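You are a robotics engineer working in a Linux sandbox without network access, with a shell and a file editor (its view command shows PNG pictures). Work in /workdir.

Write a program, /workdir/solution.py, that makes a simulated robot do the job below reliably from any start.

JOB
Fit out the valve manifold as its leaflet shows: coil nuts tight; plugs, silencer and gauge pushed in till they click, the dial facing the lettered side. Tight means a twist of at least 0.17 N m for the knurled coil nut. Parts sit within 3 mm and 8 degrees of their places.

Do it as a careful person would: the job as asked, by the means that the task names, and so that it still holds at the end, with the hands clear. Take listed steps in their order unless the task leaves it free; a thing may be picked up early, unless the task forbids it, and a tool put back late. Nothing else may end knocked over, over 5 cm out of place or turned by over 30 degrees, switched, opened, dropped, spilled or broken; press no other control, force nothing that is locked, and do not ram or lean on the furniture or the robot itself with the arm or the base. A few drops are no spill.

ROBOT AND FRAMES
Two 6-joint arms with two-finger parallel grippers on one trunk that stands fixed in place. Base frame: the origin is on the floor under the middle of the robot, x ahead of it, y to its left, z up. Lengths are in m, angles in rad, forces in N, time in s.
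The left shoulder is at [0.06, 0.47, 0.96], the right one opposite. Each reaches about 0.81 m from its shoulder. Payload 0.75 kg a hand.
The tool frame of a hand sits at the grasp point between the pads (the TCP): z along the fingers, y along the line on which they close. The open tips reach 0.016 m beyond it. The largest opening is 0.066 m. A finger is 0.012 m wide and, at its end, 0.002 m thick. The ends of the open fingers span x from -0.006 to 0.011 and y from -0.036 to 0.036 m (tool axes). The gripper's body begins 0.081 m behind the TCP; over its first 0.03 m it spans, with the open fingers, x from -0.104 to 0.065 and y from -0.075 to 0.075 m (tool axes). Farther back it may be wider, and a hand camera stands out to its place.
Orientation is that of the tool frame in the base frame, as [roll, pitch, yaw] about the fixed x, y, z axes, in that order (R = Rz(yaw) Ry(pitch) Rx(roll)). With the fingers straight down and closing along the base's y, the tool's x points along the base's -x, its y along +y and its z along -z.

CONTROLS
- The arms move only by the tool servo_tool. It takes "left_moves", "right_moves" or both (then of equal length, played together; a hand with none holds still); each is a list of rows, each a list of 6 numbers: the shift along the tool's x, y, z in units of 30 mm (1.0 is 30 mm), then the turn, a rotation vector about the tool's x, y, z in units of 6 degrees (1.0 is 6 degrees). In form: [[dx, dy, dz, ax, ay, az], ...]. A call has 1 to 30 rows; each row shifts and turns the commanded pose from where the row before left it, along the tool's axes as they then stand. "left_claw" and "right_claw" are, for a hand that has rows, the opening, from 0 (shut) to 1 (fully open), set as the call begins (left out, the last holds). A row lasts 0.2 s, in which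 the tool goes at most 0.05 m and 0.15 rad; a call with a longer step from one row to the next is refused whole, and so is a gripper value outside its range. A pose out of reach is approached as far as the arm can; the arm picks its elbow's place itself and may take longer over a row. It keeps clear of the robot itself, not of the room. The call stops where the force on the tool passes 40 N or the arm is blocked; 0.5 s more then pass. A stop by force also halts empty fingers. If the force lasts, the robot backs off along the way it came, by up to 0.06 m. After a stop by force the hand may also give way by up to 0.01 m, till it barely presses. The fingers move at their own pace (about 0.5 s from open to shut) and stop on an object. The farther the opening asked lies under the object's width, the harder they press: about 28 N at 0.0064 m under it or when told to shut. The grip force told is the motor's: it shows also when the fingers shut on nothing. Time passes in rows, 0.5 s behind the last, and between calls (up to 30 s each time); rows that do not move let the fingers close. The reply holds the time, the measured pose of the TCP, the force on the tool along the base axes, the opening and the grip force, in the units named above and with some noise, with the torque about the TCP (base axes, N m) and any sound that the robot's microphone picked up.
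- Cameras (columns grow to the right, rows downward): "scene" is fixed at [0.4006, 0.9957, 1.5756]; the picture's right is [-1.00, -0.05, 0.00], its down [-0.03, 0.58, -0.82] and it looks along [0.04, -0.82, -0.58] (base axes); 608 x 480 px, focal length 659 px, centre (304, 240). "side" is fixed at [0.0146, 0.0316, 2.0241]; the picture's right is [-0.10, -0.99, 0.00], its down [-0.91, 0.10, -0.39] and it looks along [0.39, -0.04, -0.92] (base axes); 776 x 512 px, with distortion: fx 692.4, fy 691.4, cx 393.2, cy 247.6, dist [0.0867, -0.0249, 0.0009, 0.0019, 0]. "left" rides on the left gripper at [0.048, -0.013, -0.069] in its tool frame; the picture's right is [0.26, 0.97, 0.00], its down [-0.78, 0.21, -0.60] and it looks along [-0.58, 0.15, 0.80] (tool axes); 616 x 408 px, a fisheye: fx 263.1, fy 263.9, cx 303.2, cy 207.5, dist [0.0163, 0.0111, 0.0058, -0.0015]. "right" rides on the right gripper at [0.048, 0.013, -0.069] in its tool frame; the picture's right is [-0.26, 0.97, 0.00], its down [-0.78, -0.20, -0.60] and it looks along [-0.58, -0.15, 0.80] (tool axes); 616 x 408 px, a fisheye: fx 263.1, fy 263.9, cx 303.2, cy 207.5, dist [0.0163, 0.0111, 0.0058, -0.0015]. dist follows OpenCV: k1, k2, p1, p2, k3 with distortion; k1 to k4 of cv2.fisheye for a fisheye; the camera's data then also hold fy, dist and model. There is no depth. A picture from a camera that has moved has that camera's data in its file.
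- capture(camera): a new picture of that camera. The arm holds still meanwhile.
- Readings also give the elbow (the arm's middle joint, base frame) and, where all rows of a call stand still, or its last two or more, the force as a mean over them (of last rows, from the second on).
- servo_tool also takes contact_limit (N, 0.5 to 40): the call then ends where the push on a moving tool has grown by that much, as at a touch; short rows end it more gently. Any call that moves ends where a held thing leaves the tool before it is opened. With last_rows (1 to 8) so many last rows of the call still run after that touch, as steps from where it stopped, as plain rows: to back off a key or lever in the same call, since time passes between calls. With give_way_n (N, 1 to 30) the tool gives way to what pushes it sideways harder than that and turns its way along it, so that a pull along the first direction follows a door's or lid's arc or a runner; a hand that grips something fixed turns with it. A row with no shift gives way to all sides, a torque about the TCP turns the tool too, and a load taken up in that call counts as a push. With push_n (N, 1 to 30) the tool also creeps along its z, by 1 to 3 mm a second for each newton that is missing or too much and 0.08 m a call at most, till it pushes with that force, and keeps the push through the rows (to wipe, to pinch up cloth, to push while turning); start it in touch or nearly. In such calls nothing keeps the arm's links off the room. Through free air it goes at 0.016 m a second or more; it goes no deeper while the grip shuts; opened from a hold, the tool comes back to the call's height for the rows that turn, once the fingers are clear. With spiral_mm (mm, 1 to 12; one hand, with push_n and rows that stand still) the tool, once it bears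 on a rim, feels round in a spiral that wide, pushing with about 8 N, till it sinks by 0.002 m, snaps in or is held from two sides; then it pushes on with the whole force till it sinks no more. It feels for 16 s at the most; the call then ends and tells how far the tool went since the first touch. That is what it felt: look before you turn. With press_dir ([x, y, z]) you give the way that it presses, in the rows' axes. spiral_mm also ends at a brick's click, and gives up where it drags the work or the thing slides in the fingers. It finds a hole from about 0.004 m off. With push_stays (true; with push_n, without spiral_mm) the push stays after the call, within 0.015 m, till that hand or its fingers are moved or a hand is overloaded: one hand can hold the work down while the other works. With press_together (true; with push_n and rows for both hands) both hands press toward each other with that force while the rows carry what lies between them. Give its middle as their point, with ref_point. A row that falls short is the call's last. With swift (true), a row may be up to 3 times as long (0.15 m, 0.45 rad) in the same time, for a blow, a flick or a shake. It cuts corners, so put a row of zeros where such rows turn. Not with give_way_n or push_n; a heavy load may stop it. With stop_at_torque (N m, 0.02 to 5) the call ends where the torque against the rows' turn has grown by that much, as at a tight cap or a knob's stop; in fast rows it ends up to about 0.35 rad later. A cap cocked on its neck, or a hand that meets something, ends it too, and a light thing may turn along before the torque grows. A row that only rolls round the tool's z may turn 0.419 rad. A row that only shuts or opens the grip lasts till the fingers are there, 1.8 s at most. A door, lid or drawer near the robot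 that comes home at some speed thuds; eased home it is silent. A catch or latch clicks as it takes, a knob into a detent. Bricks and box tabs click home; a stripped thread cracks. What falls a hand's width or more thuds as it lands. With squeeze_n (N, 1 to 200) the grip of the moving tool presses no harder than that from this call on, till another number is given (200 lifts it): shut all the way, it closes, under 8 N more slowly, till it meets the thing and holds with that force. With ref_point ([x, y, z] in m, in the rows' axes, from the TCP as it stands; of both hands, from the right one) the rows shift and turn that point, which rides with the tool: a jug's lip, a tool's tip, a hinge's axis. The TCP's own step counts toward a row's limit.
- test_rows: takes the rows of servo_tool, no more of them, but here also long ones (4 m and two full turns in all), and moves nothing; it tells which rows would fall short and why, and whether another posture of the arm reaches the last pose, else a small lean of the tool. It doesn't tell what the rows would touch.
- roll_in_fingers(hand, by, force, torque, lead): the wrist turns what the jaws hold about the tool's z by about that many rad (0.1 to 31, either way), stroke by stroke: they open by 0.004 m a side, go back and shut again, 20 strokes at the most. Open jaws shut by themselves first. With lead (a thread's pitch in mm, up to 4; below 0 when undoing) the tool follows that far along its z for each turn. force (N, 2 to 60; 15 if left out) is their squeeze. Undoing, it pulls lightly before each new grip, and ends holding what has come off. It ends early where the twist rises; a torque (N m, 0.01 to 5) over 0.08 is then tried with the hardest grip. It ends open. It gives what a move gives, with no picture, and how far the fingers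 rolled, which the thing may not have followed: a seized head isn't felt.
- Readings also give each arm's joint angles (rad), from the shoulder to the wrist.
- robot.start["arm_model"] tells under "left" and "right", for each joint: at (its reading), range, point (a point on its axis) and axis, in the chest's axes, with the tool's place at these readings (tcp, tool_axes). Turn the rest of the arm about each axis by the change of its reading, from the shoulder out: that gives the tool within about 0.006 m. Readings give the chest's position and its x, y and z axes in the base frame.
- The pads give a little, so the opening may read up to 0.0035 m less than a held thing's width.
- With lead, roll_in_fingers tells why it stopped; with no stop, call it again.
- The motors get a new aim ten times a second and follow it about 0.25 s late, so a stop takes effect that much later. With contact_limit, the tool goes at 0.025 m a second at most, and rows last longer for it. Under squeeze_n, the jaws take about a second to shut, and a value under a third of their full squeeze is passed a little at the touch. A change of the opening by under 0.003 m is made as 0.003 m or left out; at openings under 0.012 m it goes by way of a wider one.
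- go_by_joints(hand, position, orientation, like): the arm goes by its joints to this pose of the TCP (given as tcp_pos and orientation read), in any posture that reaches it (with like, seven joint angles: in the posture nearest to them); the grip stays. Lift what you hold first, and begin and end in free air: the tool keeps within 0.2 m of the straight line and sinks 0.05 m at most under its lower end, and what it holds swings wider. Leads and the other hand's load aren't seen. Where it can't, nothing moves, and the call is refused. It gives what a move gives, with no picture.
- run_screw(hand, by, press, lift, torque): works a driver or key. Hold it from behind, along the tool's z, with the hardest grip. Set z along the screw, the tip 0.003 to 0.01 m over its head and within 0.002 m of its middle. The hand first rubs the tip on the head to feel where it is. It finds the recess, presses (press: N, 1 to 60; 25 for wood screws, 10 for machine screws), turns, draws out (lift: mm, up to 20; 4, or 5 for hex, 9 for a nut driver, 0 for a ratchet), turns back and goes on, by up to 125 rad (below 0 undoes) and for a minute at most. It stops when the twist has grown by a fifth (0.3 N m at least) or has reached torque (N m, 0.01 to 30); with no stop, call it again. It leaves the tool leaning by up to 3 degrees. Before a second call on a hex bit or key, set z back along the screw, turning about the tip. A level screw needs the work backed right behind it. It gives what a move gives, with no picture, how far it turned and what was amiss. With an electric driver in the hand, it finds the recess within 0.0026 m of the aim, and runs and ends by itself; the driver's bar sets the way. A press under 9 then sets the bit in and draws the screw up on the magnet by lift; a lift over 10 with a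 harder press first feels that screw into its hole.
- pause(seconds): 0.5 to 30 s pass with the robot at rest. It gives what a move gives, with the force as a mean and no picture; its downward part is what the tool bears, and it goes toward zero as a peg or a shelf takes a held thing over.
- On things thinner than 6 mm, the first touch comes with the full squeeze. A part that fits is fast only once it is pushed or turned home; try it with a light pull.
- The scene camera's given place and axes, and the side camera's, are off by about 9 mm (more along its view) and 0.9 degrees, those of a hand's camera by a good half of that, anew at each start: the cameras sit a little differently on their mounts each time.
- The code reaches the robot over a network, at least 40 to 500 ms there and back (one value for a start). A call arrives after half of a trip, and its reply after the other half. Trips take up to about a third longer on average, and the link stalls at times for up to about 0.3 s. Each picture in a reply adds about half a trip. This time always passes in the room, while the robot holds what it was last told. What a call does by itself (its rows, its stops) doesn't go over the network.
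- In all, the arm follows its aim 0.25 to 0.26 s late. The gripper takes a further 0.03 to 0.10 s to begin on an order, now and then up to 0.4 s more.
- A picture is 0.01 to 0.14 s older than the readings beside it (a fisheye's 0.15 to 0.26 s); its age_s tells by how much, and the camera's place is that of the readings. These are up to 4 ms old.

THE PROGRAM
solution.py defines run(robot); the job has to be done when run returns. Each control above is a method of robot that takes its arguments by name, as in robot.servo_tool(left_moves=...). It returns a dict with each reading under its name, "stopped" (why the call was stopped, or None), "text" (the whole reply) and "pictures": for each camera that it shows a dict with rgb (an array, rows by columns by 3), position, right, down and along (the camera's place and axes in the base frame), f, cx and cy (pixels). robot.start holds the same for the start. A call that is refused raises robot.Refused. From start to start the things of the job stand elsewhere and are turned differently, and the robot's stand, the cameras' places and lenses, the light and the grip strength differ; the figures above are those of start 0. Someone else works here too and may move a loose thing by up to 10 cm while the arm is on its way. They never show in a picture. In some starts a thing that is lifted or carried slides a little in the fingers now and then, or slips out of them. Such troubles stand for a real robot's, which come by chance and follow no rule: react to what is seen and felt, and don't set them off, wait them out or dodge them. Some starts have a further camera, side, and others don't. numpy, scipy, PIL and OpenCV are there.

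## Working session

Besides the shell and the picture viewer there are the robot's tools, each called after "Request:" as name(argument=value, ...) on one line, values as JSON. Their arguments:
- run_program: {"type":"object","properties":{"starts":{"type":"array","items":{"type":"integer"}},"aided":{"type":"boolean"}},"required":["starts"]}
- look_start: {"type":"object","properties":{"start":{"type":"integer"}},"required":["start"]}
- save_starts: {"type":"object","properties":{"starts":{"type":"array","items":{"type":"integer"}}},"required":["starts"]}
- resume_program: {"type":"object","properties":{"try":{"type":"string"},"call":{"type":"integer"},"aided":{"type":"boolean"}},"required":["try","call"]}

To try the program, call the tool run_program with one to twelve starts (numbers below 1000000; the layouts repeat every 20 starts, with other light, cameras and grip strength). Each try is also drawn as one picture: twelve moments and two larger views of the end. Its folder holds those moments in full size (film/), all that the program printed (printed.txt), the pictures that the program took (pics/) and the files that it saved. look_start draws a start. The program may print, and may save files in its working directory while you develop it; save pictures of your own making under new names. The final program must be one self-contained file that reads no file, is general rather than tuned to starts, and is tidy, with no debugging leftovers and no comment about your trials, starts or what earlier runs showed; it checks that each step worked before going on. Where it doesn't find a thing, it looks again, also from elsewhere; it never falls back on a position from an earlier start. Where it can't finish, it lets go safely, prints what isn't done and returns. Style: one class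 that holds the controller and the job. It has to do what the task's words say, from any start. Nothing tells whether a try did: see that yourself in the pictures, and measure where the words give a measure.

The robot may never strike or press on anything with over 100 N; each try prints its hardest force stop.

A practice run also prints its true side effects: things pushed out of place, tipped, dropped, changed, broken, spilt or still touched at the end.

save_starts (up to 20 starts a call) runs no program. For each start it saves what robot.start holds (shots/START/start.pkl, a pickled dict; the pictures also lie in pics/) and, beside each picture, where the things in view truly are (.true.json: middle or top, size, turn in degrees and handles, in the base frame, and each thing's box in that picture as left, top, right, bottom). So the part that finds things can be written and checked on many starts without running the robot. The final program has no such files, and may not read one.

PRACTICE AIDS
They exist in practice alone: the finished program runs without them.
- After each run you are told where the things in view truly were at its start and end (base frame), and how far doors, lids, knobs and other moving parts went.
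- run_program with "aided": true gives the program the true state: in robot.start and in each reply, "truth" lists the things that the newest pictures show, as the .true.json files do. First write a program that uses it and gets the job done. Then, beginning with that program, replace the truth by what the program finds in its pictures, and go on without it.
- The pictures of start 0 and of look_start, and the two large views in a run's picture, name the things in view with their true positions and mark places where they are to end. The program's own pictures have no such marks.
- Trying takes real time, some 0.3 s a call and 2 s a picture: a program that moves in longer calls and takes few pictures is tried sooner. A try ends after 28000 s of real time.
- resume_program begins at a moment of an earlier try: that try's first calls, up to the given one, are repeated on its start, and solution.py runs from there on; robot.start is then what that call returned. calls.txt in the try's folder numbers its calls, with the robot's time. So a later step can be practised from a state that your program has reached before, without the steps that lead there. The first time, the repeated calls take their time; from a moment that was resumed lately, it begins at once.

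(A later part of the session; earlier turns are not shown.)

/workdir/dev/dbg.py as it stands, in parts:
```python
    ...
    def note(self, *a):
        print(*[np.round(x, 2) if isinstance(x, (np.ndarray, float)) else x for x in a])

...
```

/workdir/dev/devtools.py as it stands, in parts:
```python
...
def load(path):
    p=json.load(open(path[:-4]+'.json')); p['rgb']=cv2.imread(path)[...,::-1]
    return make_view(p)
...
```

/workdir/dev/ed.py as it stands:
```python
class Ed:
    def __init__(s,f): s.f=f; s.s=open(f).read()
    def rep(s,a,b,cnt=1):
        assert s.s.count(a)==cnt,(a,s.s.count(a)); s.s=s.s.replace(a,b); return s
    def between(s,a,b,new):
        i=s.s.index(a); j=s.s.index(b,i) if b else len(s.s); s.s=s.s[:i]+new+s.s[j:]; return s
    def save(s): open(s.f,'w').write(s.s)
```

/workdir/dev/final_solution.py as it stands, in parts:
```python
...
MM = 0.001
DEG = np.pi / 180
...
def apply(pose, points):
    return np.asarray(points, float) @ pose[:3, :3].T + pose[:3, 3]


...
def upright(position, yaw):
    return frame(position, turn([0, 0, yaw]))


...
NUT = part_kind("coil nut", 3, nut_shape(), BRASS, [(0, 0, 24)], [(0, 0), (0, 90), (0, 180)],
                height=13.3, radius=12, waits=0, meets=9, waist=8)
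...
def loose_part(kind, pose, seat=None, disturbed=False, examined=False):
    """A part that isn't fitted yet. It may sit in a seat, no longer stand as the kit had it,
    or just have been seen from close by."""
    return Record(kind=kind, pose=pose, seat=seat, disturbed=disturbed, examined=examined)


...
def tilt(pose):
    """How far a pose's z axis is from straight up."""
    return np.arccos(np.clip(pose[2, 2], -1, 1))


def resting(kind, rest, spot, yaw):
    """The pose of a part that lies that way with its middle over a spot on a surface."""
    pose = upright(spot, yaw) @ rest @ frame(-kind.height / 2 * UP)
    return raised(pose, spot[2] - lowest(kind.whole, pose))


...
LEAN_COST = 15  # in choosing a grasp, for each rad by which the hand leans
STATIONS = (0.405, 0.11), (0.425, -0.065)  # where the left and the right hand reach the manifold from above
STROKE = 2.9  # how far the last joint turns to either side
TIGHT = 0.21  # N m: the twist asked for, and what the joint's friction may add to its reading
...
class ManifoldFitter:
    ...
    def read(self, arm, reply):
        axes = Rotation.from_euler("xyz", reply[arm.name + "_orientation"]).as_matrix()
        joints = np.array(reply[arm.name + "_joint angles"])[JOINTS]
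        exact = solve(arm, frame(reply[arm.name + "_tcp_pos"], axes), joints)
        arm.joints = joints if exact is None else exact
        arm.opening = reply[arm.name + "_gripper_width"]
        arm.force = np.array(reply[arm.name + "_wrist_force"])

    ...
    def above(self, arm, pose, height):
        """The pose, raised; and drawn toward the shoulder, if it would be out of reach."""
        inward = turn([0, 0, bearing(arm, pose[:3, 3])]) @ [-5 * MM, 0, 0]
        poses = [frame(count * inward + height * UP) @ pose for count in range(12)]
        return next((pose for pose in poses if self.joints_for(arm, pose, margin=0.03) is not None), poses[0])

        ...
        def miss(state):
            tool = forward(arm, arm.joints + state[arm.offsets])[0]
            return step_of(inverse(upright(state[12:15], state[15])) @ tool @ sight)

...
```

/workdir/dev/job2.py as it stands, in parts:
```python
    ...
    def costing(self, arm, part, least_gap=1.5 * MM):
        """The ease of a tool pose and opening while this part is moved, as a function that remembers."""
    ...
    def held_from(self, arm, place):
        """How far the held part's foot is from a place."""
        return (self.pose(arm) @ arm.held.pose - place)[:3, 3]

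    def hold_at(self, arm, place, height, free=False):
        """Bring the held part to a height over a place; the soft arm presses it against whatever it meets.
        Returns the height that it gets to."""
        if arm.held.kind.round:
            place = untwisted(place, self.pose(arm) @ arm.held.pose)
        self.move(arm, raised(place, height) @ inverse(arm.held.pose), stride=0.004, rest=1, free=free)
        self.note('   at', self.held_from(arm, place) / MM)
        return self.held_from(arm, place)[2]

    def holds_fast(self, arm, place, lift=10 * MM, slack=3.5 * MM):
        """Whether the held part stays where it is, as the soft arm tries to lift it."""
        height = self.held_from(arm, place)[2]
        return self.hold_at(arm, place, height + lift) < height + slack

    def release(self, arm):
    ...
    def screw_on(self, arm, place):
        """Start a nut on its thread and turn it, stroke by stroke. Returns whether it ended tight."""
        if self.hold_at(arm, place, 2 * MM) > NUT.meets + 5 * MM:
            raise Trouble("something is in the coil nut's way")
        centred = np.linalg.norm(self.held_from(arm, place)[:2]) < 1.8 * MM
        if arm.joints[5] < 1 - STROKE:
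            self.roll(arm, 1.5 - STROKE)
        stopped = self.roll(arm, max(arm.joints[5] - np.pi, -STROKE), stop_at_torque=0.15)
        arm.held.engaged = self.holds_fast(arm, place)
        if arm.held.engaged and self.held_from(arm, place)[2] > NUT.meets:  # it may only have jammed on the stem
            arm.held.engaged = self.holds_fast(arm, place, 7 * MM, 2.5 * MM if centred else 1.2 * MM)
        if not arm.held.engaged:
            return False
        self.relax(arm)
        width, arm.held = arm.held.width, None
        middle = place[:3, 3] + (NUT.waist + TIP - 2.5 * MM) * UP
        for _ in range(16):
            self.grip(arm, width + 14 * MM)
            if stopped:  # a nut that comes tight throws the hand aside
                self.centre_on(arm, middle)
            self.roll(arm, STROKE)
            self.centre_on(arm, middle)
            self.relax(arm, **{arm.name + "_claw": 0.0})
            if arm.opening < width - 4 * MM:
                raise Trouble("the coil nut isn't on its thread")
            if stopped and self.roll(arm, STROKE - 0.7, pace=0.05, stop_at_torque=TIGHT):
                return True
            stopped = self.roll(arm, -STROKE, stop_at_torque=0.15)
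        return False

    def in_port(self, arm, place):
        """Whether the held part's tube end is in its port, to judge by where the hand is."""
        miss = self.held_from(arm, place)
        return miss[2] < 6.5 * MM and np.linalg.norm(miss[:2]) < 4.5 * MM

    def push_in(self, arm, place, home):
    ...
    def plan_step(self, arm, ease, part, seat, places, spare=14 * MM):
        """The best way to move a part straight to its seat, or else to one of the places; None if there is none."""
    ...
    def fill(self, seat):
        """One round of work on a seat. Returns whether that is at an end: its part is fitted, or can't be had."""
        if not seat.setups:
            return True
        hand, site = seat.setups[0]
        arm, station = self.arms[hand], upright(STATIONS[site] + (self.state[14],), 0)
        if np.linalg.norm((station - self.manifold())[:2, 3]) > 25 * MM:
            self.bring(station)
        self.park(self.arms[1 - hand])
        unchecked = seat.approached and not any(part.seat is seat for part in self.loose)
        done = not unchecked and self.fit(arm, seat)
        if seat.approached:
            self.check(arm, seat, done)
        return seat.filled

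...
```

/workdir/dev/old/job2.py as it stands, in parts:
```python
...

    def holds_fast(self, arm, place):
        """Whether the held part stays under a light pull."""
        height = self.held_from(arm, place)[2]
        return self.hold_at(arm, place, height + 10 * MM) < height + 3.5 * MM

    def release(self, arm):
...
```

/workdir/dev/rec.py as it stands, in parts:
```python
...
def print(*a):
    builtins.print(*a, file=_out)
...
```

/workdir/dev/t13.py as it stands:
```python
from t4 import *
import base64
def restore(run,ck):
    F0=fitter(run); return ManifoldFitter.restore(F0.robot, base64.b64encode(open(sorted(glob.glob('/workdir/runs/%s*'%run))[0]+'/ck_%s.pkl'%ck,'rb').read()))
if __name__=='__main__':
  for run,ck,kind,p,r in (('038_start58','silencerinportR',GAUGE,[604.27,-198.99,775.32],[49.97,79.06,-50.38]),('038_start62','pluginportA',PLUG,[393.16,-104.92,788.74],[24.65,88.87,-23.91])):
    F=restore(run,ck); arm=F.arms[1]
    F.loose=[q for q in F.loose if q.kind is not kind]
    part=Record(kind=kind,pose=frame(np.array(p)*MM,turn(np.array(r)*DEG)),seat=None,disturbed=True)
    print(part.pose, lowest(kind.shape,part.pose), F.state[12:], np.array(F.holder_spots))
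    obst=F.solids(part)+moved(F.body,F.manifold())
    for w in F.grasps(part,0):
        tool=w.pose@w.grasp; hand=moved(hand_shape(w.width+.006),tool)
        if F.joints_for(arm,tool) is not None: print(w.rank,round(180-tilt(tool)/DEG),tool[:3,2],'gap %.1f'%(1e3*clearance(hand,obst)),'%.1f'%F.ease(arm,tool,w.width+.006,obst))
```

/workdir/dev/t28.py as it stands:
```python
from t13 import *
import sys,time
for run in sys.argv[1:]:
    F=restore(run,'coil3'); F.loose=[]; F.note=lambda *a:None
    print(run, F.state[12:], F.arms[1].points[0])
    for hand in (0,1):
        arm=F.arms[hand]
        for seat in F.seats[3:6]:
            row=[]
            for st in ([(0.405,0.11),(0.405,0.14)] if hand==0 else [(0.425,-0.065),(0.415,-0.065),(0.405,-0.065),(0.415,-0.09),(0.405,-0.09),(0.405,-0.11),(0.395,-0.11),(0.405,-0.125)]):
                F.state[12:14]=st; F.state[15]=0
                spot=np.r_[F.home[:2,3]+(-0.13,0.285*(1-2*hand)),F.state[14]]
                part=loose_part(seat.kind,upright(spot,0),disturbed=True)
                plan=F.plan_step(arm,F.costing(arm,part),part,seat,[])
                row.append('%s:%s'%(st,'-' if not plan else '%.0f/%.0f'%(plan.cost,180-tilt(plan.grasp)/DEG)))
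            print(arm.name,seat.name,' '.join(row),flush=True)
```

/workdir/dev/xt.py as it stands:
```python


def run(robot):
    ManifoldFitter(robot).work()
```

```bash
cd /workdir/dev; head -12 t4.py; sh mk.sh job1.py job2.py xt.py; python3 t28.py 046_start101 046_start92 046_start96; cp final_solution.py ../solution.py
```

```text
# offline: standing detection + likeness on recorded views
import sys,time,glob
from devtools import *
exec(open('../solution.py').read().split('import pickle, traceback')[0])
np.set_printoptions(precision=2,suppress=True,linewidth=170)
def fitter(run):
    d=sorted(glob.glob('/workdir/runs/%s*'%run))[0]
    class R: pass
    r=R(); r.start=pickle.load(open(d+'/log.pkl','rb'))[0][2]; r.log=[]
    F=ManifoldFitter(r); F.home=upright((.55,-.03,.745),0); return F
if __name__=='__main__':
  for run,ks in (('026',(0,1,2,3,4,5,6,7,11)),('012',range(0,12))):
046_start101 [ 0.41  0.1   0.75 -0.04] [ 0.06 -0.47  0.91]
left coil nut 1 (0.405, 0.11):4/0 (0.405, 0.14):6/0
left coil nut 2 (0.405, 0.11):5/0 (0.405, 0.14):6/0
left coil nut 3 (0.405, 0.11):5/0 (0.405, 0.14):6/0
right coil nut 1 (0.425, -0.065):4/0 (0.415, -0.065):4/0 (0.405, -0.065):4/0 (0.415, -0.09):4/0 (0.405, -0.09):4/0 (0.405, -0.11):4/0 (0.395, -0.11):4/0 (0.405, -0.125):5/0
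right coil nut 2 (0.425, -0.065):4/0 (0.415, -0.065):4/0 (0.405, -0.065):4/0 (0.415, -0.09):4/0 (0.405, -0.09):4/0 (0.405, -0.11):4/0 (0.395, -0.11):4/0 (0.405, -0.125):4/0
right coil nut 3 (0.425, -0.065):- (0.415, -0.065):- (0.405, -0.065):12/0 (0.415, -0.09):7/0 (0.405, -0.09):5/0 (0.405, -0.11):4/0 (0.395, -0.11):4/0 (0.405, -0.125):4/0
046_start92 [ 0.41  0.1   0.75 -0.01] [ 0.06 -0.47  0.91]
left coil nut 1 (0.405, 0.11):5/0 (0.405, 0.14):11/0
left coil nut 2 (0.405, 0.11):5/0 (0.405, 0.14):11/0
left coil nut 3 (0.405, 0.11):5/0 (0.405, 0.14):11/0
right coil nut 1 (0.425, -0.065):5/0 (0.415, -0.065):5/0 (0.405, -0.065):5/0 (0.415, -0.09):5/0 (0.405, -0.09):5/0 (0.405, -0.11):5/0 (0.395, -0.11):5/0 (0.405, -0.125):5/0
right coil nut 2 (0.425, -0.065):5/0 (0.415, -0.065):5/0 (0.405, -0.065):5/0 (0.415, -0.09):5/0 (0.405, -0.09):5/0 (0.405, -0.11):5/0 (0.395, -0.11):5/0 (0.405, -0.125):5/0
right coil nut 3 (0.425, -0.065):- (0.415, -0.065):- (0.405, -0.065):12/0 (0.415, -0.09):7/0 (0.405, -0.09):5/0 (0.405, -0.11):5/0 (0.395, -0.11):5/0 (0.405, -0.125):5/0
046_start96 [ 0.41  0.1   0.75 -0.01] [ 0.06 -0.47  0.91]
left coil nut 1 (0.405, 0.11):5/0 (0.405, 0.14):11/0
left coil nut 2 (0.405, 0.11):5/0 (0.405, 0.14):12/0
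left coil nut 3 (0.405, 0.11):5/0 (0.405, 0.14):12/0
right coil nut 1 (0.425, -0.065):5/0 (0.415, -0.065):5/0 (0.405, -0.065):5/0 (0.415, -0.09):5/0 (0.405, -0.09):5/0 (0.405, -0.11):5/0 (0.395, -0.11):5/0 (0.405, -0.125):5/0
right coil nut 2 (0.425, -0.065):4/0 (0.415, -0.065):4/0 (0.405, -0.065):4/0 (0.415, -0.09):5/0 (0.405, -0.09):5/0 (0.405, -0.11):5/0 (0.395, -0.11):5/0 (0.405, -0.125):5/0
right coil nut 3 (0.425, -0.065):- (0.415, -0.065):- (0.405, -0.065):12/0 (0.415, -0.09):7/0 (0.405, -0.09):5/0 (0.405, -0.11):5/0 (0.395, -0.11):5/0 (0.405, -0.125):4/0
```

```bash
cd /workdir/runs; sed -n 270,308p 046_start91/dbg.txt | grep -v "^absorb" | cut -c1-190; echo; sed -n 280,304p 045_start85/dbg.txt | grep -v "^absorb" | cut -c1-190; echo; sed -n 295,330p 046_start92/dbg.txt | grep -v "^absorb" | cut -c1-190
```

```text
fit038 coil nut sup 0.95 0.95 155 [491.62 129.76 750.55] [   0.08   -0.52 -178.84]
 #117[249] l servo 7  p [492.  131.3 770.6] F [-1  0  4] w 38.1 g 0 Tz -0.05 
fit039 coil nut sup 0.86 0.98 155 [492.08 129.99 751.37] [   0.08   -0.4  -179.85]
   pick miss [-0.09 -1.18  0.38  0.13 -0.21 -0.22]
   pick miss [-0.09 -1.18  0.38  0.13 -0.21 -0.22]
 #119[251] l servo 4 claw=0.00 p [492.1 130.9 770.1] F [-2  0  7] w 22.1 g 31 Tz 0.01 
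 #120[252] l servo 5  p [492.6 130.9 813.8] F [ 0  0 -6] w 22.1 g 31 Tz -0.03 
 #121[259] l servo 27  p [427.1  51.9 873.8] F [ 2 -3  5] w 22.1 g 31 Tz -0.02 
fit040 held coil nut sup 0.81 0.99 112 [426.96  51.85 854.86] [  0.49  -0.09 -45.34]
   held change [-0.17 -0.32 -0.18  0.05  0.34  0.  ]
fit041 manifold sup 0.79  313 [405.16 106.55 747.61] [ 0.37 -0.05 -0.39]
   line [ 0.26  1.95 30.3 ]
 #123[261] l servo 4  p [427.4  50.5 865.3] F [ 2 -3  4] w 22.1 g 31 Tz 0.02 
   at [ 0.62  0.45 21.71]
fit042 held coil nut sup 0.85 0.99 112 [427.26  50.34 846.47] [  0.24  -0.46 -45.77]
   held change [ 0.   -0.02  0.03 -0.01 -0.13  0.  ]
fit043 manifold sup 0.82  304 [405.37 106.91 747.95] [ 0.55 -0.15 -0.51]
   line [ 0.6   0.38 21.7 ]
 #125[263] l servo 3  p [427.6  50.7 858.8] F [-8  8  1] w 22.1 g 31 Tz 0.02 
   at [ 0.56  0.53 14.98]
 #126[265] l servo 5  p [429.7  50.4 854.1] F [ 6 -6 17] w 22.1 g 32 Tz -0.01 
   at [ 2.9   0.12 10.3 ]
 #127[269] l servo 8 stop_at_torque=0.15 p [422.2  43.8 853.6] F [-5  0  9] w 22.2 g 31 Tz 0.07 
 #128[270] l servo 5  p [426.8  50.1 853.1] F [-10   8  -4] w 22.1 g 31 Tz 0.02 
   at [0.38 0.39 9.27]
 #129[272] l servo 3  p [426.2  52.9 855.3] F [ 2 -5 -4] w 22.1 g 31 Tz -0.01 
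   at [-0.35  3.52 11.57]
 #130[272] l servo 2  p [427.3  54.5 855.5] F [ 4 -6 -2] w 22.1 g 31 Tz 0.03 
 #131[274] l servo 2 claw=0.58 p [427.3  54.5 855.5] F [-1  2 -1] w 38.1 g 0 Tz -0.03 
 #132[278] l servo 15  p [428.2  55.8 856.5] F [0 2 0] w 38.1 g 0 Tz -0.02 
 #133[279] l servo 4  p [428.3  51.  847.9] F [ 14 -14  -1] w 38.1 g 0 Tz 0.00 
 #134[280] l servo 2 claw=0.00 p [429.   50.4 848.2] F [ 11 -12   3] w 15.7 g 31 Tz -0.01 
fitting the coil nut 1: the coil nut isn't on its thread
 #135[282] l servo 2 claw=0.48 p [429.   50.4 848.2] F [ 1 -1  0] w 31.7 g 0 Tz -0.02 
 #136[284] l servo 5  p [427.7  52.2 890.1] F [ 1  0 -6] w 31.7 g 0 Tz 0.00 
fit044 manifold sup 0.77  595 [404.87 106.7  749.26] [-0.07 -0.5  -0.64]

   line [-0.23 -0.78 32.96]
 #121[245] l servo 4  p [425.2  51.5 859. ] F [ 14 -18  -3] w 22.1 g 33 Tz 0.02 
   at [-1.1   2.94 17.46]
fit042 held coil nut sup 0.95 0.99 101 [423.8   52.57 838.66] [  0.17  -0.26 -45.82]
   held change [ 0.05 -0.05  0.05 -0.04 -0.46  0.  ]
fit043 manifold sup 0.83  303 [403.65 106.24 744.6 ] [ 0.49 -0.18 -0.62]
   line [-0.99  3.24 17.18]
 #123[248] l servo 2  p [427.   48.4 860.8] F [-12  15  -1] w 22.1 g 33 Tz -0.04 
   at [ 0.82 -0.09 18.75]
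 #124[249] l servo 6  p [428.1  46.9 852.3] F [-9 13 10] w 22.1 g 33 Tz 0.00 
   at [ 1.95 -1.7  10.26]
 #125[253] l servo 8 stop_at_torque=0.15 p [424.4  42.2 852.6] F [-3  0 11] w 22.1 g 33 Tz 0.08 
 #126[255] l servo 5  p [424.2  50.4 852.4] F [-11  10  -2] w 22.1 g 32 Tz -0.06 
   at [ 1.01  0.45 10.39]
 #127[256] l servo 3  p [423.8  52.2 854.4] F [ 11 -14  -2] w 22.1 g 33 Tz 0.00 
   at [ 0.55  2.33 12.35]
 #128[257] l servo 2  p [423.2  54.1 854.9] F [-6  7 -2] w 22.1 g 32 Tz -0.02 
 #129[258] l servo 2 claw=0.58 p [424.4  54.2 856.9] F [-9 12 -2] w 38.0 g 0 Tz -0.03 
 #130[262] l servo 15  p [423.1  54.8 853.3] F [ 4 -6  0] w 38.0 g 0 Tz 0.00 
 #131[263] l servo 4  p [424.7  51.8 840.7] F [ 14 -16  -1] w 38.0 g 0 Tz -0.02 
 #132[264] l servo 2  p [426.   48.4 844.4] F [  7 -10  -3] w 38.0 g 0 Tz -0.01 
 #133[265] l servo 2 claw=0.00 p [425.8  48.2 845.7] F [ 11 -14   4] w 0.0 g 25 Tz 0.00 
fitting the coil nut 1: the coil nut isn't on its thread
 #134[267] l servo 2 claw=0.24 p [425.3  48.3 846.1] F [-4  3 -2] w 15.8 g 0 Tz -0.05 

   line [-1.   -0.38 29.93]
 #132[301] l servo 4  p [430.9  47.9 863.4] F [ 3 -4  4] w 22.3 g 28 Tz -0.03 
   at [-0.04 -0.03 19.86]
fit044 held coil nut sup 0.95 0.99 106 [429.58  48.56 843.26] [  0.14   0.3  -45.  ]
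   held change [ 0.09  0.04 -0.17 -0.    0.14 -0.  ]
fit045 manifold sup 0.78  340 [407.52 104.92 746.56] [ 0.27 -0.08 -0.18]
   line [ 0.34  0.07 19.63]
 #134[303] l servo 2  p [430.4  48.7 858.3] F [ 14 -15  -1] w 22.2 g 27 Tz -0.01 
   at [-0.13  0.87 14.4 ]
 #135[304] l servo 5  p [429.9  48.1 853.4] F [ 2 -2 16] w 22.2 g 27 Tz -0.04 
   at [-0.53  0.2   9.5 ]
 #136[307] l servo 8 stop_at_torque=0.15 p [428.4  49.  852.1] F [-10  11  14] w 22.2 g 27 Tz 0.03 
 #137[309] l servo 4  p [428.2  48.9 852.2] F [-15  17   0] w 22.2 g 26 Tz 0.01 
   at [0.34 0.16 8.32]
 #138[310] l servo 2  p [428.2  49.1 852.2] F [ 4 -4  2] w 22.2 g 27 Tz 0.00 
 #139[311] l servo 2 claw=0.58 p [428.9  49.6 852.1] F [ 2 -1  1] w 38.2 g 0 Tz -0.05 
 #140[315] l servo 15  p [429.5  49.  853.2] F [-9 10 -1] w 38.2 g 0 Tz -0.02 
 #141[316] l servo 3  p [428.5  48.6 840.2] F [-7  7  3] w 38.2 g 0 Tz 0.01 
 #142[318] l servo 3  p [429.3  48.9 840.1] F [ 14 -16  -1] w 38.2 g 0 Tz -0.01 
 #143[319] l servo 3  p [429.   49.5 843. ] F [ 12 -13  -4] w 38.2 g 0 Tz -0.01 
 #144[320] l servo 2 claw=0.00 p [428.8  49.4 842.9] F [ 13 -14   5] w 23.6 g 27 Tz 0.00 
 #145[324] l servo 15 stop_at_torque=0.15 p [428.6  48.9 842. ] F [-2  0  0] w 23.5 g 27 Tz 0.05 
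 #146[325] l servo 2 claw=0.58 p [427.9  50.1 842.2] F [-4  3 -2] w 37.5 g 0 Tz 0.10 
 #147[329] l servo 15  p [428.5  50.7 841.7] F [-1  0 -2] w 37.5 g 0 Tz 0.04 
 #148[330] l servo 3  p [428.7  49.6 846. ] F [-1  2 -6] w 37.5 g 0 Tz 0.00 
 #149[331] l servo 2 claw=0.00 p [428.5  49.3 846.3] F [-4  4  0] w 23.6 g 27 Tz -0.02 
 #150[335] l servo 15 stop_at_torque=0.15 p [428.   48.9 845.5] F [-4  2  0] w 23.5 g 28 Tz 0.02 
 #151[336] l servo 2 claw=0.58 p [428.5  49.2 845.8] F [-7  6 -2] w 38.5 g 0 Tz 0.06 
 #152[340] l servo 15  p [428.8  49.7 845. ] F [-3  3 -3] w 38.5 g 0 Tz 0.02 
 #153[341] l servo 2 claw=0.00 p [428.   49.1 845.2] F [-6  4  0] w 22.4 g 27 Tz -0.01 
 #154[345] l servo 15 stop_at_torque=0.15 p [427.8  49.1 844.2] F [-2  0  0] w 22.2 g 27 Tz 0.06 
 #155[346] l servo 2 claw=0.58 p [428.2  49.2 844.4] F [-1  0 -1] w 38.2 g 0 Tz -0.01 
 #156[350] l servo 15  p [428.9  49.5 846.8] F [ 2 -3  0] w 38.2 g 0 Tz -0.04 
 #157[351] l servo 2 claw=0.00 p [428.5  48.8 846.8] F [-1  0  0] w 23.8 g 27 Tz 0.02 
```

```bash
cd /workdir/dev; sed -n 70,183p vis.py
```

```text
# ---------------------------------------------------------------- the kit, in mm

PORTS = {"P": (-30, 66, 3), "A": (-30, 18, 4), "B": (-30, -24, 4), "R": (-30, -66, 5)}
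STEMS = [(22, 56), (22, 0), (22, -56)]
BLOCK_TOP, PORT_TOP, STEM_TOP = 40, 51.3, 85
DIAL, NEEDLE = np.array([-11.3, 0, 29.5]), -45.6 * DEG  # the gauge's dial: its middle, and where its needle rests
HOLDER_RIM = np.array([25, 29, 0]) * MM  # how far the holder of the push-in parts reaches beyond them


def manifold_shape():
    shape = [box((-54, 54), (-108, 108), (0, 7.8), DARK, creases=UNSEEN, spacing=3),
             box((-47.7, 47.5), (-87.8, 87.8), (7.8, BLOCK_TOP), ANY, spacing=3),
             box((-9, 9), (87.8, 100), (15, 32), UNSEEN, creases=UNSEEN)]
    for x, y, bore in PORTS.values():
        shape += [drum(x, y, (BLOCK_TOP, 49.5), bore + 4.3, ANY, sides=20, creases=UNSEEN),
                  drum(x, y, (49.5, PORT_TOP), bore + 5.2, BLUE, creases=UNSEEN),
                  disc(x, y, PORT_TOP, bore + 0.2, ANY, sides=16)]
    for x, y in STEMS:
        shape += [drum(x, y, (BLOCK_TOP, 73.8), 6.4, ANY, creases=UNSEEN),
                  drum(x, y, (73.8, 76), (6.4, 3), UNSEEN, sides=12, creases=UNSEEN),
                  drum(x, y, (76, STEM_TOP), 3, ANY, sides=12, creases=UNSEEN)]
        shape += [box((x - 13.7, x + 13.7), (y + side * 16, y + side * 20), (BLOCK_TOP, 44), DARK, creases=UNSEEN)
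                  for side in (-1, 1)]
    return shape


def finger_shape(opening):
    """Both fingers in the tool's frame: the wedges that show sharp edges, and the bulk behind."""
    shape = []
    for side in (1, -1):
        def section(x, y, z):
            return [(a, side * (opening / MM / 2 + b), z)
                    for a, b in ((x[0], y[0]), (x[1], y[0]), (x[1], y[1]), (x[0], y[1]))]
        root = section((-22.6, 19), (5.75, 26.7), -40)
        wedge = solid(section((-2.1, 7.8), (0.05, 1.7), 16.6), root, DARK, creases=UNSEEN)
        wedge.edges[wedge.edges[:, 2] < -34 * MM, 12] = UNSEEN
        shape += [wedge, solid(section((-22.6, 23), (5.75, 30), -40), section((-30, 32), (7, 40), -90),
                               UNSEEN, creases=UNSEEN)]
    return shape


@lru_cache(maxsize=None)
def hand_shape(opening):
    """The fingers, the camera and the gripper's body, in the tool's frame."""
    return finger_shape(opening) + [box((28, 78), (-34, 34), (-100, -60), UNSEEN, spacing=5),
                                    box((-104, 65), (-75, 75), (-111, -81), UNSEEN, spacing=10)]


def coil_shape():
    return [box((-15.75, 15.75), (-14.75, 14.75), (0, 36.05), DARK, creases=UNSEEN),
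            box((15.75, 29.3), (-11.45, 11.45), (6.2, 30.1), BRASS, creases=UNSEEN),
            box((-15.8, -15.75), (-10.2, 10.2), (12.5, 25), LIGHT, creases=UNSEEN),
            disc(0, 0, -0.02, 6.83, DARK, sides=20), disc(0, 0, 36.05, 6.83, DARK, sides=20)]


def turned_shape(tint, *tiers):
    """A round part, from tiers of (heights, radii)."""
    return [drum(0, 0, heights, radii, tint, sides=56, creases=UNSEEN, spacing=1) for heights, radii in tiers]


def nut_shape():
    return (turned_shape(BRASS, ((0, 2.3), 8.4), ((2.3, 4), (10.5, 12)), ((4, 12), 12), ((12, 13.3), (12, 10.6)))
            + [disc(0, 0, -0.02, 8.3, ANY, sides=48), disc(0, 0, -0.04, 4.2, DARK, sides=20),
               disc(0, 0, 13.3, 4.2, DARK, sides=20)])


def plug_shape():
    return turned_shape(RED, ((0.15, 3.15), 7.8), ((3.15, 17.6), 6.4), ((17.6, 19.9), 7.86))


def silencer_shape():
    return turned_shape(BRASS, ((0, 5.8), 9.28), ((5.8, 28.65), 8.37), ((28.65, 35.6), (8.37, 5.97)))


def gauge_shape():
    return [box((-5.7, 5.7), (-5.7, 5.7), (0.1, 11), BRASS, creases=UNSEEN),
            drum(29.5, 0, (-11.1, 10.4), 19.87, DARK, sides=48, lying=True, creases=UNSEEN),
            drum(29.5, 0, (-11.15, -11.1), 18.2, LIGHT, sides=48, lying=True, creases=UNSEEN)]


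def part_kind(name, count, shape, tint, grips, rests, tube=0, pushes=(), **sizes):
    """Grips: (turn, offset along x, width) for each way to take it; a round part has just one.
    Rests: the turns about x and y with which it can lie. Tube: the radius of its push-in end.
    Pushes: the forces (N) with which to push that home, one after the other.
    Sizes: its height and half width, how high its foot waits above the mat, how far above its
    seat it first meets the manifold, and how high over its foot the fingers take it."""
    whole = shape + (turned_shape(RED if tint == RED else BRASS, ((-11, 0), tube)) if tube else [])
    return Record(name=name, count=count, shape=shape, whole=whole, tint=tint, tube=tube, pushes=pushes,
                  round=len(grips) == 1,
                  grips=[(yaw * DEG, offset * MM, width * MM) for yaw, offset, width in grips],
                  rests=[frame(axes=turn([x * DEG, y * DEG, 0])) for x, y in rests],
                  **{key: value * MM for key, value in sizes.items()})


COIL = part_kind("coil", 3, coil_shape(), DARK, [(0, 0, 29.5), (180, 0, 29.5), (90, 6.8, 45), (-90, 6.8, 45)],
                 [(0, 0), (90, 0), (-90, 0), (0, -90), (0, 90), (180, 0)],
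                 height=36, radius=16, waits=0, meets=45, waist=21)
NUT = part_kind("coil nut", 3, nut_shape(), BRASS, [(0, 0, 24)], [(0, 0), (0, 90), (0, 180)],
                height=13.3, radius=12, waits=0, meets=9, waist=8)
PLUG = part_kind("plug", 2, plug_shape(), RED, [(0, 0, 14)], [(0, 90)], tube=3.9, pushes=(25, 28, 30),
                 height=20, radius=7, waits=19.7, meets=11, waist=10.5)
SILENCER = part_kind("silencer", 1, silencer_shape(), BRASS, [(0, 0, 16.7)], [(0, 92)], tube=4.9, pushes=(22, 24, 30),
                     height=35.6, radius=8.5, waits=19.7, meets=11, waist=15)
GAUGE = part_kind("gauge", 1, gauge_shape(), DARK, [(0, 0, 39.7), (180, 0, 39.7), (90, 0, 21.5), (-90, 0, 21.5)],
                  [(0, 90), (0, -90), (65, 0), (-65, 0)], tube=2.9, pushes=(18, 14, 17),
                  height=49.4, radius=17, waits=19.7, meets=11, waist=28)


# The turns after which a part has nearly the same outline, so that only its markings tell.
COIL.flip, NUT.flip = (frame((0, 0, z * MM), turn([np.pi, 0, 0])) for z in (36.05, 15.6))
GAUGE.flip = upright((-0.7 * MM, 0, 0), np.pi)
```

```bash
cd /workdir/dev; cat > t29.py <<'EOF'
import re,glob,numpy as np,sys,pickle
from scipy.spatial.transform import Rotation as Ro
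rows=[]
for d in sorted(sum([glob.glob('/workdir/runs/%s_start*'%r) for r in sys.argv[1:]],[])):
    L=open(d+'/dbg.txt').read().split('\n'); log=pickle.load(open(d+'/log.pkl','rb')); f=open(d+'/views.pkl','rb'); M=[]
    while True:
        try: M.append(pickle.load(f))
        except EOFError: break
    for i,l in enumerate(L):
        if 'stop_at_torque=0.15' in l and (L[i-1].startswith('   at') or L[i-2].startswith('   at')) and 'claw' not in L[i-1]:
            at=lambda l:[float(x) for x in re.findall(r'-?\d+\.?\d*',l)]
            k=i-1 if L[i-1].startswith('   at') else i-2
            a0=np.array(at(L[k])); c0=int(re.match(r' #(\d+)',L[k-1]).group(1)); c1=int(re.match(r' #(\d+)',l).group(1))
            m=[m for m in M if m['i']<c0][-1]; arm=m['arm']; H=m['held'][1]
            def foot(c):
                r=log[c][2]; return (np.array(r[arm+'_tcp_pos'])+Ro.from_euler('xyz',r[arm+'_orientation']).apply(H[:3,3]))*1e3
            pulls=[]; j=i+1
            while j<len(L)-1 and L[j+1].startswith('   at') and len(pulls)<2: pulls.append(at(L[j+1])); j+=2
            rest=L[j:j+8]
            out='ok' if any('stop_at_torque' in x for x in rest[2:]) and any('claw=0.00' in x for x in rest) else 'OFF' if any("isn't on" in x for x in rest) else 'retry' if any(x.startswith('fit') for x in rest[:4]) else '?'
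            dt=foot(c1)-foot(c0); a1=a0+dt
            tcp=np.linalg.norm((np.array(log[c1][2][arm+'_tcp_pos'])-log[c0][2][arm+'_tcp_pos'])[:2])*1e3
            allp=np.array([a0,a1]+pulls)
            rows.append((out,d.split('/')[-1],i,np.hypot(*a0[:2]),np.hypot(*a1[:2]),np.hypot(*dt[:2]),tcp,a0[2],a1[2],np.hypot(*H[:2,3])*1e3,[(round(float(np.hypot(*p[:2])),1),round(p[2],1)) for p in pulls],c1-c0,[round(log[c][2][arm+'_wrist_force'][2]) for c in range(c1,c1+1+len(pulls))]))
pickle.dump(rows,open('/tmp/rows.pkl','wb'))
fmt=lambda r:'%s %s %d xy0 %.1f xy1 %.1f moved %.1f tcp %.1f h0 %.1f h1 %.1f ecc %.1f %s %d F%s'%r
for o in ('OFF','retry','?'):
    for r in rows:
        if r[0]==o: print(fmt(r))
ok=[r for r in rows if r[0]=='ok']; print(len(ok))
for k,n in zip((3,4,5,6,7,8,9),'xy0 xy1 moved tcp h0 h1 ecc'.split()): print(n,np.percentile([r[k] for r in ok],[0,5,25,50,75,90,95,100]).round(1))
for r in ok:
    if r[4]>3 or r[5]>3 or r[8]>9.3: print(fmt(r))
EOF
time python3 t29.py 040 041 045 046
```

```text
Traceback (most recent call last):
  File "/workdir/dev/t29.py", line 14, in <module>
    m=[m for m in M if m['i']<c0][-1]; arm=m['arm']; H=m['held'][1]
                                                       ~~~~~~~~~^^^
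TypeError: 'NoneType' object is not subscriptable

real	0m7.421s
user	0m0.798s
sys	0m6.745s
```

```bash
cd /workdir/dev; sed -i "s/arm=m\['arm'\]; H=m\['held'\]\[1\]/arm=m['arm']\n            if not m['held']: continue\n            H=m['held'][1]/" t29.py; time python3 t29.py 040 041 045 046
```

```text
OFF 040_start58 710 xy0 2.0 xy1 4.4 moved 2.5 tcp 2.8 h0 10.4 h1 10.6 ecc 0.4 [(2.8, 11.9)] 1 F[11, -2]
OFF 041_start75 285 xy0 2.9 xy1 8.1 moved 5.9 tcp 5.5 h0 9.7 h1 10.2 ecc 1.6 [(5.2, 11.9)] 1 F[10, -7]
OFF 041_start76 369 xy0 3.2 xy1 12.3 moved 11.1 tcp 10.8 h0 9.5 h1 7.6 ecc 3.2 [(8.2, 10.7)] 1 F[11, -1]
OFF 045_start85 291 xy0 2.6 xy1 9.1 moved 7.2 tcp 5.9 h0 10.3 h1 10.7 ecc 2.2 [(1.1, 10.4), (2.4, 12.3)] 1 F[11, -2, -2]
OFF 046_start91 293 xy0 2.9 xy1 7.5 moved 9.4 tcp 10.0 h0 10.3 h1 9.8 ecc 0.4 [(0.5, 9.3), (3.5, 11.6)] 1 F[9, -4, -4]
retry 040_start9 626 xy0 3.5 xy1 6.4 moved 8.2 tcp 7.8 h0 9.4 h1 9.2 ecc 2.0 [(5.4, 17.0)] 1 F[11, -5]
retry 041_start76 497 xy0 2.9 xy1 6.8 moved 8.3 tcp 7.2 h0 9.3 h1 8.6 ecc 1.9 [(5.5, 12.3)] 1 F[12, -1]
retry 045_start80 451 xy0 0.4 xy1 1.5 moved 1.9 tcp 2.0 h0 9.3 h1 8.5 ecc 2.0 [(2.3, 9.5), (2.2, 12.7)] 1 F[12, -16, -15]
retry 045_start81 395 xy0 0.4 xy1 0.2 moved 0.4 tcp 3.6 h0 10.1 h1 9.1 ecc 1.8 [(1.0, 9.8), (2.5, 12.6)] 1 F[15, -15, -20]
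retry 045_start82 386 xy0 3.7 xy1 10.9 moved 9.2 tcp 9.1 h0 10.0 h1 7.8 ecc 3.1 [(6.4, 10.8), (3.8, 14.7)] 1 F[7, 0, -5]
retry 045_start82 409 xy0 1.9 xy1 14.8 moved 13.4 tcp 5.1 h0 9.9 h1 8.7 ecc 6.5 [(4.3, 12.0), (3.0, 19.3)] 1 F[4, 0, -6]
retry 045_start82 432 xy0 2.9 xy1 14.8 moved 13.7 tcp 21.4 h0 8.7 h1 3.7 ecc 7.0 [(1.6, 15.5)] 1 F[3, -1]
retry 045_start83 287 xy0 2.4 xy1 5.1 moved 3.8 tcp 4.6 h0 10.4 h1 9.8 ecc 0.7 [(4.2, 11.3), (2.7, 20.6)] 1 F[10, 0, -5]
retry 045_start85 378 xy0 2.7 xy1 6.4 moved 7.6 tcp 8.2 h0 9.6 h1 9.2 ecc 0.4 [(5.5, 11.5), (3.7, 16.6)] 1 F[12, -6, -6]
retry 045_start90 300 xy0 1.2 xy1 0.5 moved 1.7 tcp 2.3 h0 10.1 h1 9.2 ecc 2.1 [(0.2, 9.5), (4.7, 13.0)] 1 F[7, -5, -20]
retry 046_start100 322 xy0 2.6 xy1 6.2 moved 5.6 tcp 6.2 h0 10.1 h1 10.2 ecc 0.6 [(1.2, 14.4)] 1 F[5, -1]
retry 046_start91 478 xy0 3.1 xy1 7.1 moved 4.4 tcp 4.7 h0 10.4 h1 9.8 ecc 1.3 [(2.0, 16.6)] 1 F[10, -2]
retry 046_start95 466 xy0 0.2 xy1 0.9 moved 0.9 tcp 1.6 h0 9.3 h1 7.9 ecc 0.6 [(1.5, 10.8), (1.9, 14.9)] 1 F[16, -18, -18]
139
xy0 [0.  0.2 0.4 0.7 1.1 1.4 2.4 3.7]
xy1 [0.1 0.3 0.7 1.1 1.7 2.5 3.5 9. ]
moved [0.1 0.6 0.9 1.4 2.2 3.1 4.6 9.3]
tcp [ 0.1  0.6  1.8  2.8  4.5  6.7  7.6 10. ]
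h0 [ 6.4  8.3  9.1  9.6  9.8 10.1 10.3 10.8]
h1 [ 2.7  5.5  7.3  8.   8.5  8.9  9.2 10. ]
ecc [0.2 0.4 0.8 1.6 2.6 3.2 3.6 7.4]
ok 040_start1 424 xy0 1.6 xy1 1.6 moved 3.1 tcp 4.3 h0 7.3 h1 4.4 ecc 0.8 [(2.7, 5.2)] 1 F[13, -18]
ok 040_start2 495 xy0 2.7 xy1 7.7 moved 6.8 tcp 8.1 h0 9.1 h1 7.5 ecc 1.2 [(0.8, 8.2)] 1 F[12, -2]
ok 040_start23 413 xy0 0.5 xy1 2.6 moved 3.1 tcp 4.5 h0 10.0 h1 6.4 ecc 4.0 [(0.6, 8.2)] 1 F[14, -19]
ok 040_start58 893 xy0 3.7 xy1 3.0 moved 6.5 tcp 5.8 h0 6.5 h1 2.7 ecc 0.2 [(3.4, 3.0)] 1 F[16, -3]
ok 040_start6 629 xy0 2.6 xy1 6.0 moved 4.4 tcp 4.6 h0 10.3 h1 9.7 ecc 0.2 [(1.0, 10.4)] 1 F[12, -2]
ok 040_start62 284 xy0 0.8 xy1 2.2 moved 3.1 tcp 4.1 h0 9.9 h1 6.8 ecc 3.6 [(1.7, 7.2)] 1 F[14, -4]
ok 041_start67 454 xy0 1.2 xy1 2.9 moved 4.1 tcp 0.7 h0 9.8 h1 7.9 ecc 2.5 [(3.5, 8.1)] 1 F[8, -4]
ok 041_start68 452 xy0 2.4 xy1 5.1 moved 6.1 tcp 5.7 h0 9.9 h1 9.9 ecc 1.9 [(1.4, 9.9)] 1 F[14, -1]
ok 041_start69 416 xy0 1.0 xy1 2.3 moved 3.3 tcp 2.5 h0 10.1 h1 6.3 ecc 3.0 [(0.6, 7.9)] 1 F[14, -16]
ok 041_start72 456 xy0 2.9 xy1 7.3 moved 8.8 tcp 6.2 h0 9.9 h1 9.0 ecc 2.2 [(0.9, 9.3)] 1 F[16, -3]
ok 041_start75 360 xy0 0.4 xy1 1.1 moved 1.0 tcp 1.8 h0 10.8 h1 10.0 ecc 1.2 [(0.7, 10.4)] 1 F[15, -16]
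ok 041_start78 462 xy0 2.5 xy1 6.8 moved 7.5 tcp 7.6 h0 9.8 h1 9.4 ecc 0.2 [(1.3, 9.2)] 1 F[9, -2]
ok 045_start82 453 xy0 0.1 xy1 3.3 moved 3.4 tcp 7.7 h0 8.1 h1 2.9 ecc 7.4 [(3.0, 0.2)] 1 F[2, -18]
ok 045_start85 546 xy0 0.2 xy1 1.1 moved 0.9 tcp 3.9 h0 9.6 h1 9.3 ecc 2.5 [(3.5, 11.5), (4.7, 13.9)] 1 F[10, -16, -21]
ok 045_start90 499 xy0 1.1 xy1 0.9 moved 1.8 tcp 6.8 h0 10.2 h1 9.9 ecc 2.9 [(3.4, 12.6), (7.4, 12.6)] 1 F[8, -16, -21]
ok 046_start100 492 xy0 3.6 xy1 9.0 moved 9.3 tcp 10.0 h0 10.5 h1 6.8 ecc 0.8 [(1.3, 7.4)] 1 F[11, -2]
ok 046_start93 473 xy0 3.1 xy1 7.5 moved 7.9 tcp 8.6 h0 9.4 h1 8.5 ecc 0.5 [(1.1, 8.8)] 1 F[11, -4]
ok 046_start97 390 xy0 0.6 xy1 3.2 moved 3.8 tcp 3.7 h0 8.8 h1 7.3 ecc 3.9 [(2.3, 7.3)] 1 F[13, -4]
ok 046_start97 464 xy0 0.6 xy1 2.4 moved 3.0 tcp 2.6 h0 9.4 h1 7.8 ecc 0.4 [(2.5, 8.2)] 1 F[17, -2]
real	0m18.747s
user	0m1.611s
sys	0m15.105s
```

```bash
cd /workdir/dev; cp job2.py job2_c13.py; cp kin.py kin_c13.py; cat xd.py; cat drop.py | head -40; cat xh.py; grep -n "held_from(arm, place)\[:2\]" job2.py
```

```text
def run(robot):
    self = ManifoldFitter(robot)
    rng = np.random.default_rng(int(robot.start['pictures']['scene']['rgb'].sum()) % 100000)
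    RATE = {'coil': 0.3, 'coil nut': 0.3, 'plug': 0.4, 'silencer': 0.6, 'gauge': 0.6}
    dropped, line_up = Counter(), self.line_up

    def dropping(arm, turned):
        name = arm.held.kind.name
        if dropped[name] < 2 and rng.random() < RATE[name]:
            dropped[name] += 1
            p, a, mode = self.pose(arm), rng.uniform(-1, 1, 4), rng.choice(3, p=[0.5, 0.25, 0.25])
            goal = raised(self.manifold() @ turned, 0.055) @ inverse(arm.held.pose)
            if mode == 0:
                q = frame(p[:3, 3] + [0.004 * a[0], 0.004 * a[1], 0], turn([0.12 * a[2], -0.12 * abs(a[3]), 0]) @ p[:3, :3])
                if self.joints_for(arm, q) is not None:
                    self.go(arm, q)
            else:
                share = 1 if mode == 2 else rng.uniform(0.3, 0.9)
                xy = p[:3, 3] + share * (goal - p)[:3, 3]
                self.travel(arm, frame([xy[0] + 0.004 * a[0], xy[1] + 0.004 * a[1], goal[2, 3] if mode == 2 else self.state[14] + CLEAR], goal[:3, :3]))
            print('DROP', name, mode, np.round(self.pose(arm)[:3, 3] * 1000))
            held, arm.held = arm.held, None
            self.grip(arm, arm.opening + 10 * MM); arm.held = held
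            self.grip(arm, 0, rows=4)
        return line_up(arm, turned)
    self.line_up = dropping

    def fit_all():
        for seat in list(self.seats):
            try:
                self.persist("fitting the " + seat.name, self.fill, seat, tries=14)
            except Trouble as t:
                print('FAILED', t)
            if not seat.filled:
                print('FAILED', seat.name); seat.filled = True
            self.checkpoint(seat.name.replace(' ', ''))
    self.fit_all = fit_all
    self.put_back = lambda: None
    self.work()
import types
_rise = self.rise; _dropped = Counter(); _rng = np.random.default_rng(SEED)
def rise(arm, height=45 * MM):
    _rise(arm, height)
    if arm.held is not None and not arm.held.engaged and _dropped[arm.held.kind.name] < DROPS.get(arm.held.kind.name, 0):
        _dropped[arm.held.kind.name] += 1
        p = self.pose(arm); a = _rng.uniform(-1, 1, 3)
        self.go(arm, frame(p[:3, 3] + [-0.02 + 0.02 * a[0], 0.02 * a[1], 0.005], turn(turn([0, 0, bearing(arm, p[:3, 3])]) @ [0, -LEAN * abs(a[2]), 0]) @ p[:3, :3]))
        print('DROP', arm.held.kind.name)
        held, arm.held = arm.held, None
        self.grip(arm, arm.opening + 10 * MM); arm.held = held
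        self.grip(arm, 0, rows=4)
self.rise = rise

    def survey(self, arm):
        side = 1 if arm.name == "left" else -1
        centre = self.state[12:15].copy()
        toward = np.arctan2(*(centre - arm.points[0])[1::-1])
        for back, lateral, height, yaw, lean in ((0.13, 0, 0.2, 0, 10), (0.15, 0.06, 0.15, -35, 5), (0.06, -0.05, 0.17, 30, 25), (0.07, 0, 0.15, 0, 25)):
            p = centre + turn([0, 0, toward]) @ [-back, lateral * side, height]
            self.go(arm, frame(p, hand_axes(toward + side * yaw * DEG, lean * DEG)), rest=1)
            view = self.look(arm)
            self.learn_mount(arm, view)
            self.see_manifold(arm, view)

    def park(self, arm):
        side = 1 if arm.name == "left" else -1
        self.travel(arm, frame([0.36, side * 0.40, 1.0], DOWN), 0.16)

    def work(self):
        left, right = self.arms
        for name in ("scene", "side"):
            if name in self.robot.start["pictures"]:
                view = make_view(self.robot.start["pictures"][name])
                fit = find_manifold(view, view.pose, self.body)
                if fit is not None:
                    W = view.pose @ fit.pose
                    self.state[12:] = np.r_[W[:3, 3], heading(W)]
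                    break
        self.note(self.state)
322:            if seen is None or np.linalg.norm(self.held_from(arm, place)[:2]) > 20 * MM:
327:            if over < 12 * MM and np.linalg.norm(self.held_from(arm, place)[:2]) < within:
368:        centred = np.linalg.norm(self.held_from(arm, place)[:2]) < 1.8 * MM
406:                if np.linalg.norm(self.held_from(arm, place)[:2]) > 2.5 * MM:
483:                place[:2, 3] += self.held_from(arm, place)[:2]
```

```bash
cd /workdir/dev; cat > e_tmp.py <<'EOF'
from ed import Ed
(Ed('kin.py')
 .rep('''STATIONS = (0.405, 0.11), (0.425, -0.065)  # where the left and the right hand reach the manifold from above
''','''# Where the manifold has to lie for the left and for the right hand to reach its stems, and its ports, from above.
STEM_STATIONS, PORT_STATIONS = [(0.405, 0.11), (0.405, -0.105)], [(0.405, 0.11), (0.425, -0.065)]
''').save())
(Ed('job2.py')
 .rep('''        arm, station = self.arms[hand], upright(STATIONS[site] + (self.state[14],), 0)
''','''        stations = PORT_STATIONS if seat.kind.tube else STEM_STATIONS
        arm, station = self.arms[hand], upright(stations[site] + (self.state[14],), 0)
''')
 .rep('''    def holds_fast(self, arm, place, lift=10 * MM, slack=3.5 * MM):
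        """Whether the held part stays where it is, as the soft arm tries to lift it."""
        height = self.held_from(arm, place)[2]
        return self.hold_at(arm, place, height + lift) < height + slack
''','''    def holds_fast(self, arm, place):
        """Whether the held part stays where it is, as the soft arm tries to lift it."""
        height = self.held_from(arm, place)[2]
        return self.hold_at(arm, place, height + 10 * MM) < height + 3.5 * MM
''')
 .rep('''    def hold_at(self, arm, place, height, free=False):
''','''    def held_aside(self, arm, place):
        """The same, seen from above."""
        return np.linalg.norm(self.held_from(arm, place)[:2])

    def hold_at(self, arm, place, height, free=False):
''')
 .rep('''if seen is None or np.linalg.norm(self.held_from(arm, place)[:2]) > 20 * MM:''','''if seen is None or self.held_aside(arm, place) > 20 * MM:''')
 .rep('''and np.linalg.norm(self.held_from(arm, place)[:2]) < within:''','''and self.held_aside(arm, place) < within:''')
 .rep('''if np.linalg.norm(self.held_from(arm, place)[:2]) > 2.5 * MM:''','''if self.held_aside(arm, place) > 2.5 * MM:''')
 .rep('''        miss = self.held_from(arm, place)
        return miss[2] < 6.5 * MM and np.linalg.norm(miss[:2]) < 4.5 * MM
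''','''        return self.held_from(arm, place)[2] < 6.5 * MM and self.held_aside(arm, place) < 4.5 * MM
''')
 .rep('''        centred = np.linalg.norm(self.held_from(arm, place)[:2]) < 1.8 * MM
''','''        # A nut that misses the thread slides aside on the tip of the stem, and the more so as it is turned.
        if not arm.held.engaged and self.held_aside(arm, place) > 2.2 * MM:
            return False
''')
 .rep('''        arm.held.engaged = self.holds_fast(arm, place)
        if arm.held.engaged and self.held_from(arm, place)[2] > NUT.meets:  # it may only have jammed on the stem
            arm.held.engaged = self.holds_fast(arm, place, 7 * MM, 2.5 * MM if centred else 1.2 * MM)
''','''        self.note('   turned', self.held_from(arm, place) / MM)
        arm.held.engaged = (arm.held.engaged or self.held_aside(arm, place) < 4 * MM) and self.holds_fast(arm, place)
''').save())
EOF
python3 e_tmp.py; rm e_tmp.py; sh mk.sh job1.py job2.py xt.py
cat > t28.py <<'EOF'
from t13 import *
import sys,time
for run in sys.argv[1:]:
    F=restore(run,'L'); F.loose=[]; F.note=lambda *a:None
    for seat in F.seats:
        for hand in (0,1):
            arm=F.arms[hand]; row=[]
            st=np.array((PORT_STATIONS if seat.kind.tube else STEM_STATIONS)[hand])
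            for dx,dy in ((0,0),(.011,0),(-.011,0),(0,.011),(0,-.011),(.018,.018*(2*hand-1))):
                F.state[12:14]=st+(dx,dy); F.state[15]=0
                spot=np.r_[F.home[:2,3]+(-0.13,0.285*(1-2*hand)),F.state[14]]
                part=loose_part(seat.kind,upright(spot,0) if not seat.kind.tube else resting(seat.kind,seat.kind.rests[0],spot,np.pi),disturbed=True)
                plan=F.plan_step(arm,F.costing(arm,part),part,seat,[])
                row.append('-' if not plan else '%.0f/%.0f'%(plan.cost,180-tilt(plan.grasp)/DEG))
            print(arm.name,seat.name,' '.join(row),flush=True)
        seat.filled=True
EOF
python3 t28.py 046_start101; cp final_solution.py ../solution.py
```

```text
left coil 1 4/0 4/0 4/0 4/0 4/0 7/0
right coil 1 4/0 4/0 4/0 4/0 4/0 4/0
left coil 2 4/0 4/0 4/0 4/0 4/0 4/0
right coil 2 4/0 4/0 4/0 4/0 4/0 4/0
left coil 3 4/0 4/0 4/0 4/0 4/0 4/0
right coil 3 4/0 4/0 4/0 4/0 4/0 8/0
left coil nut 1 4/0 4/0 4/0 5/0 4/0 8/0
right coil nut 1 4/0 4/0 4/0 4/0 4/0 4/0
left coil nut 2 5/0 5/0 5/0 5/0 5/0 5/0
right coil nut 2 4/0 4/0 4/0 4/0 4/0 4/0
left coil nut 3 5/0 5/0 5/0 5/0 5/0 5/0
right coil nut 3 4/0 4/0 4/0 4/0 4/0 9/0
left plug in port A 35/50 35/50 35/50 36/50 35/50 35/50
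right plug in port A 37/50 37/50 37/50 37/50 37/50 37/50
left plug in port B 36/50 36/50 35/50 37/50 36/50 36/50
right plug in port B 37/50 37/50 37/50 37/50 37/50 37/50
left silencer in port R 34/50 34/50 34/50 36/50 34/50 34/50
right silencer in port R 35/50 35/50 35/50 35/50 35/50 35/50
left gauge in port P 37/50 35/50 37/50 - 33/50 33/50
right gauge in port P 32/50 32/50 32/50 32/50 32/50 32/50
```

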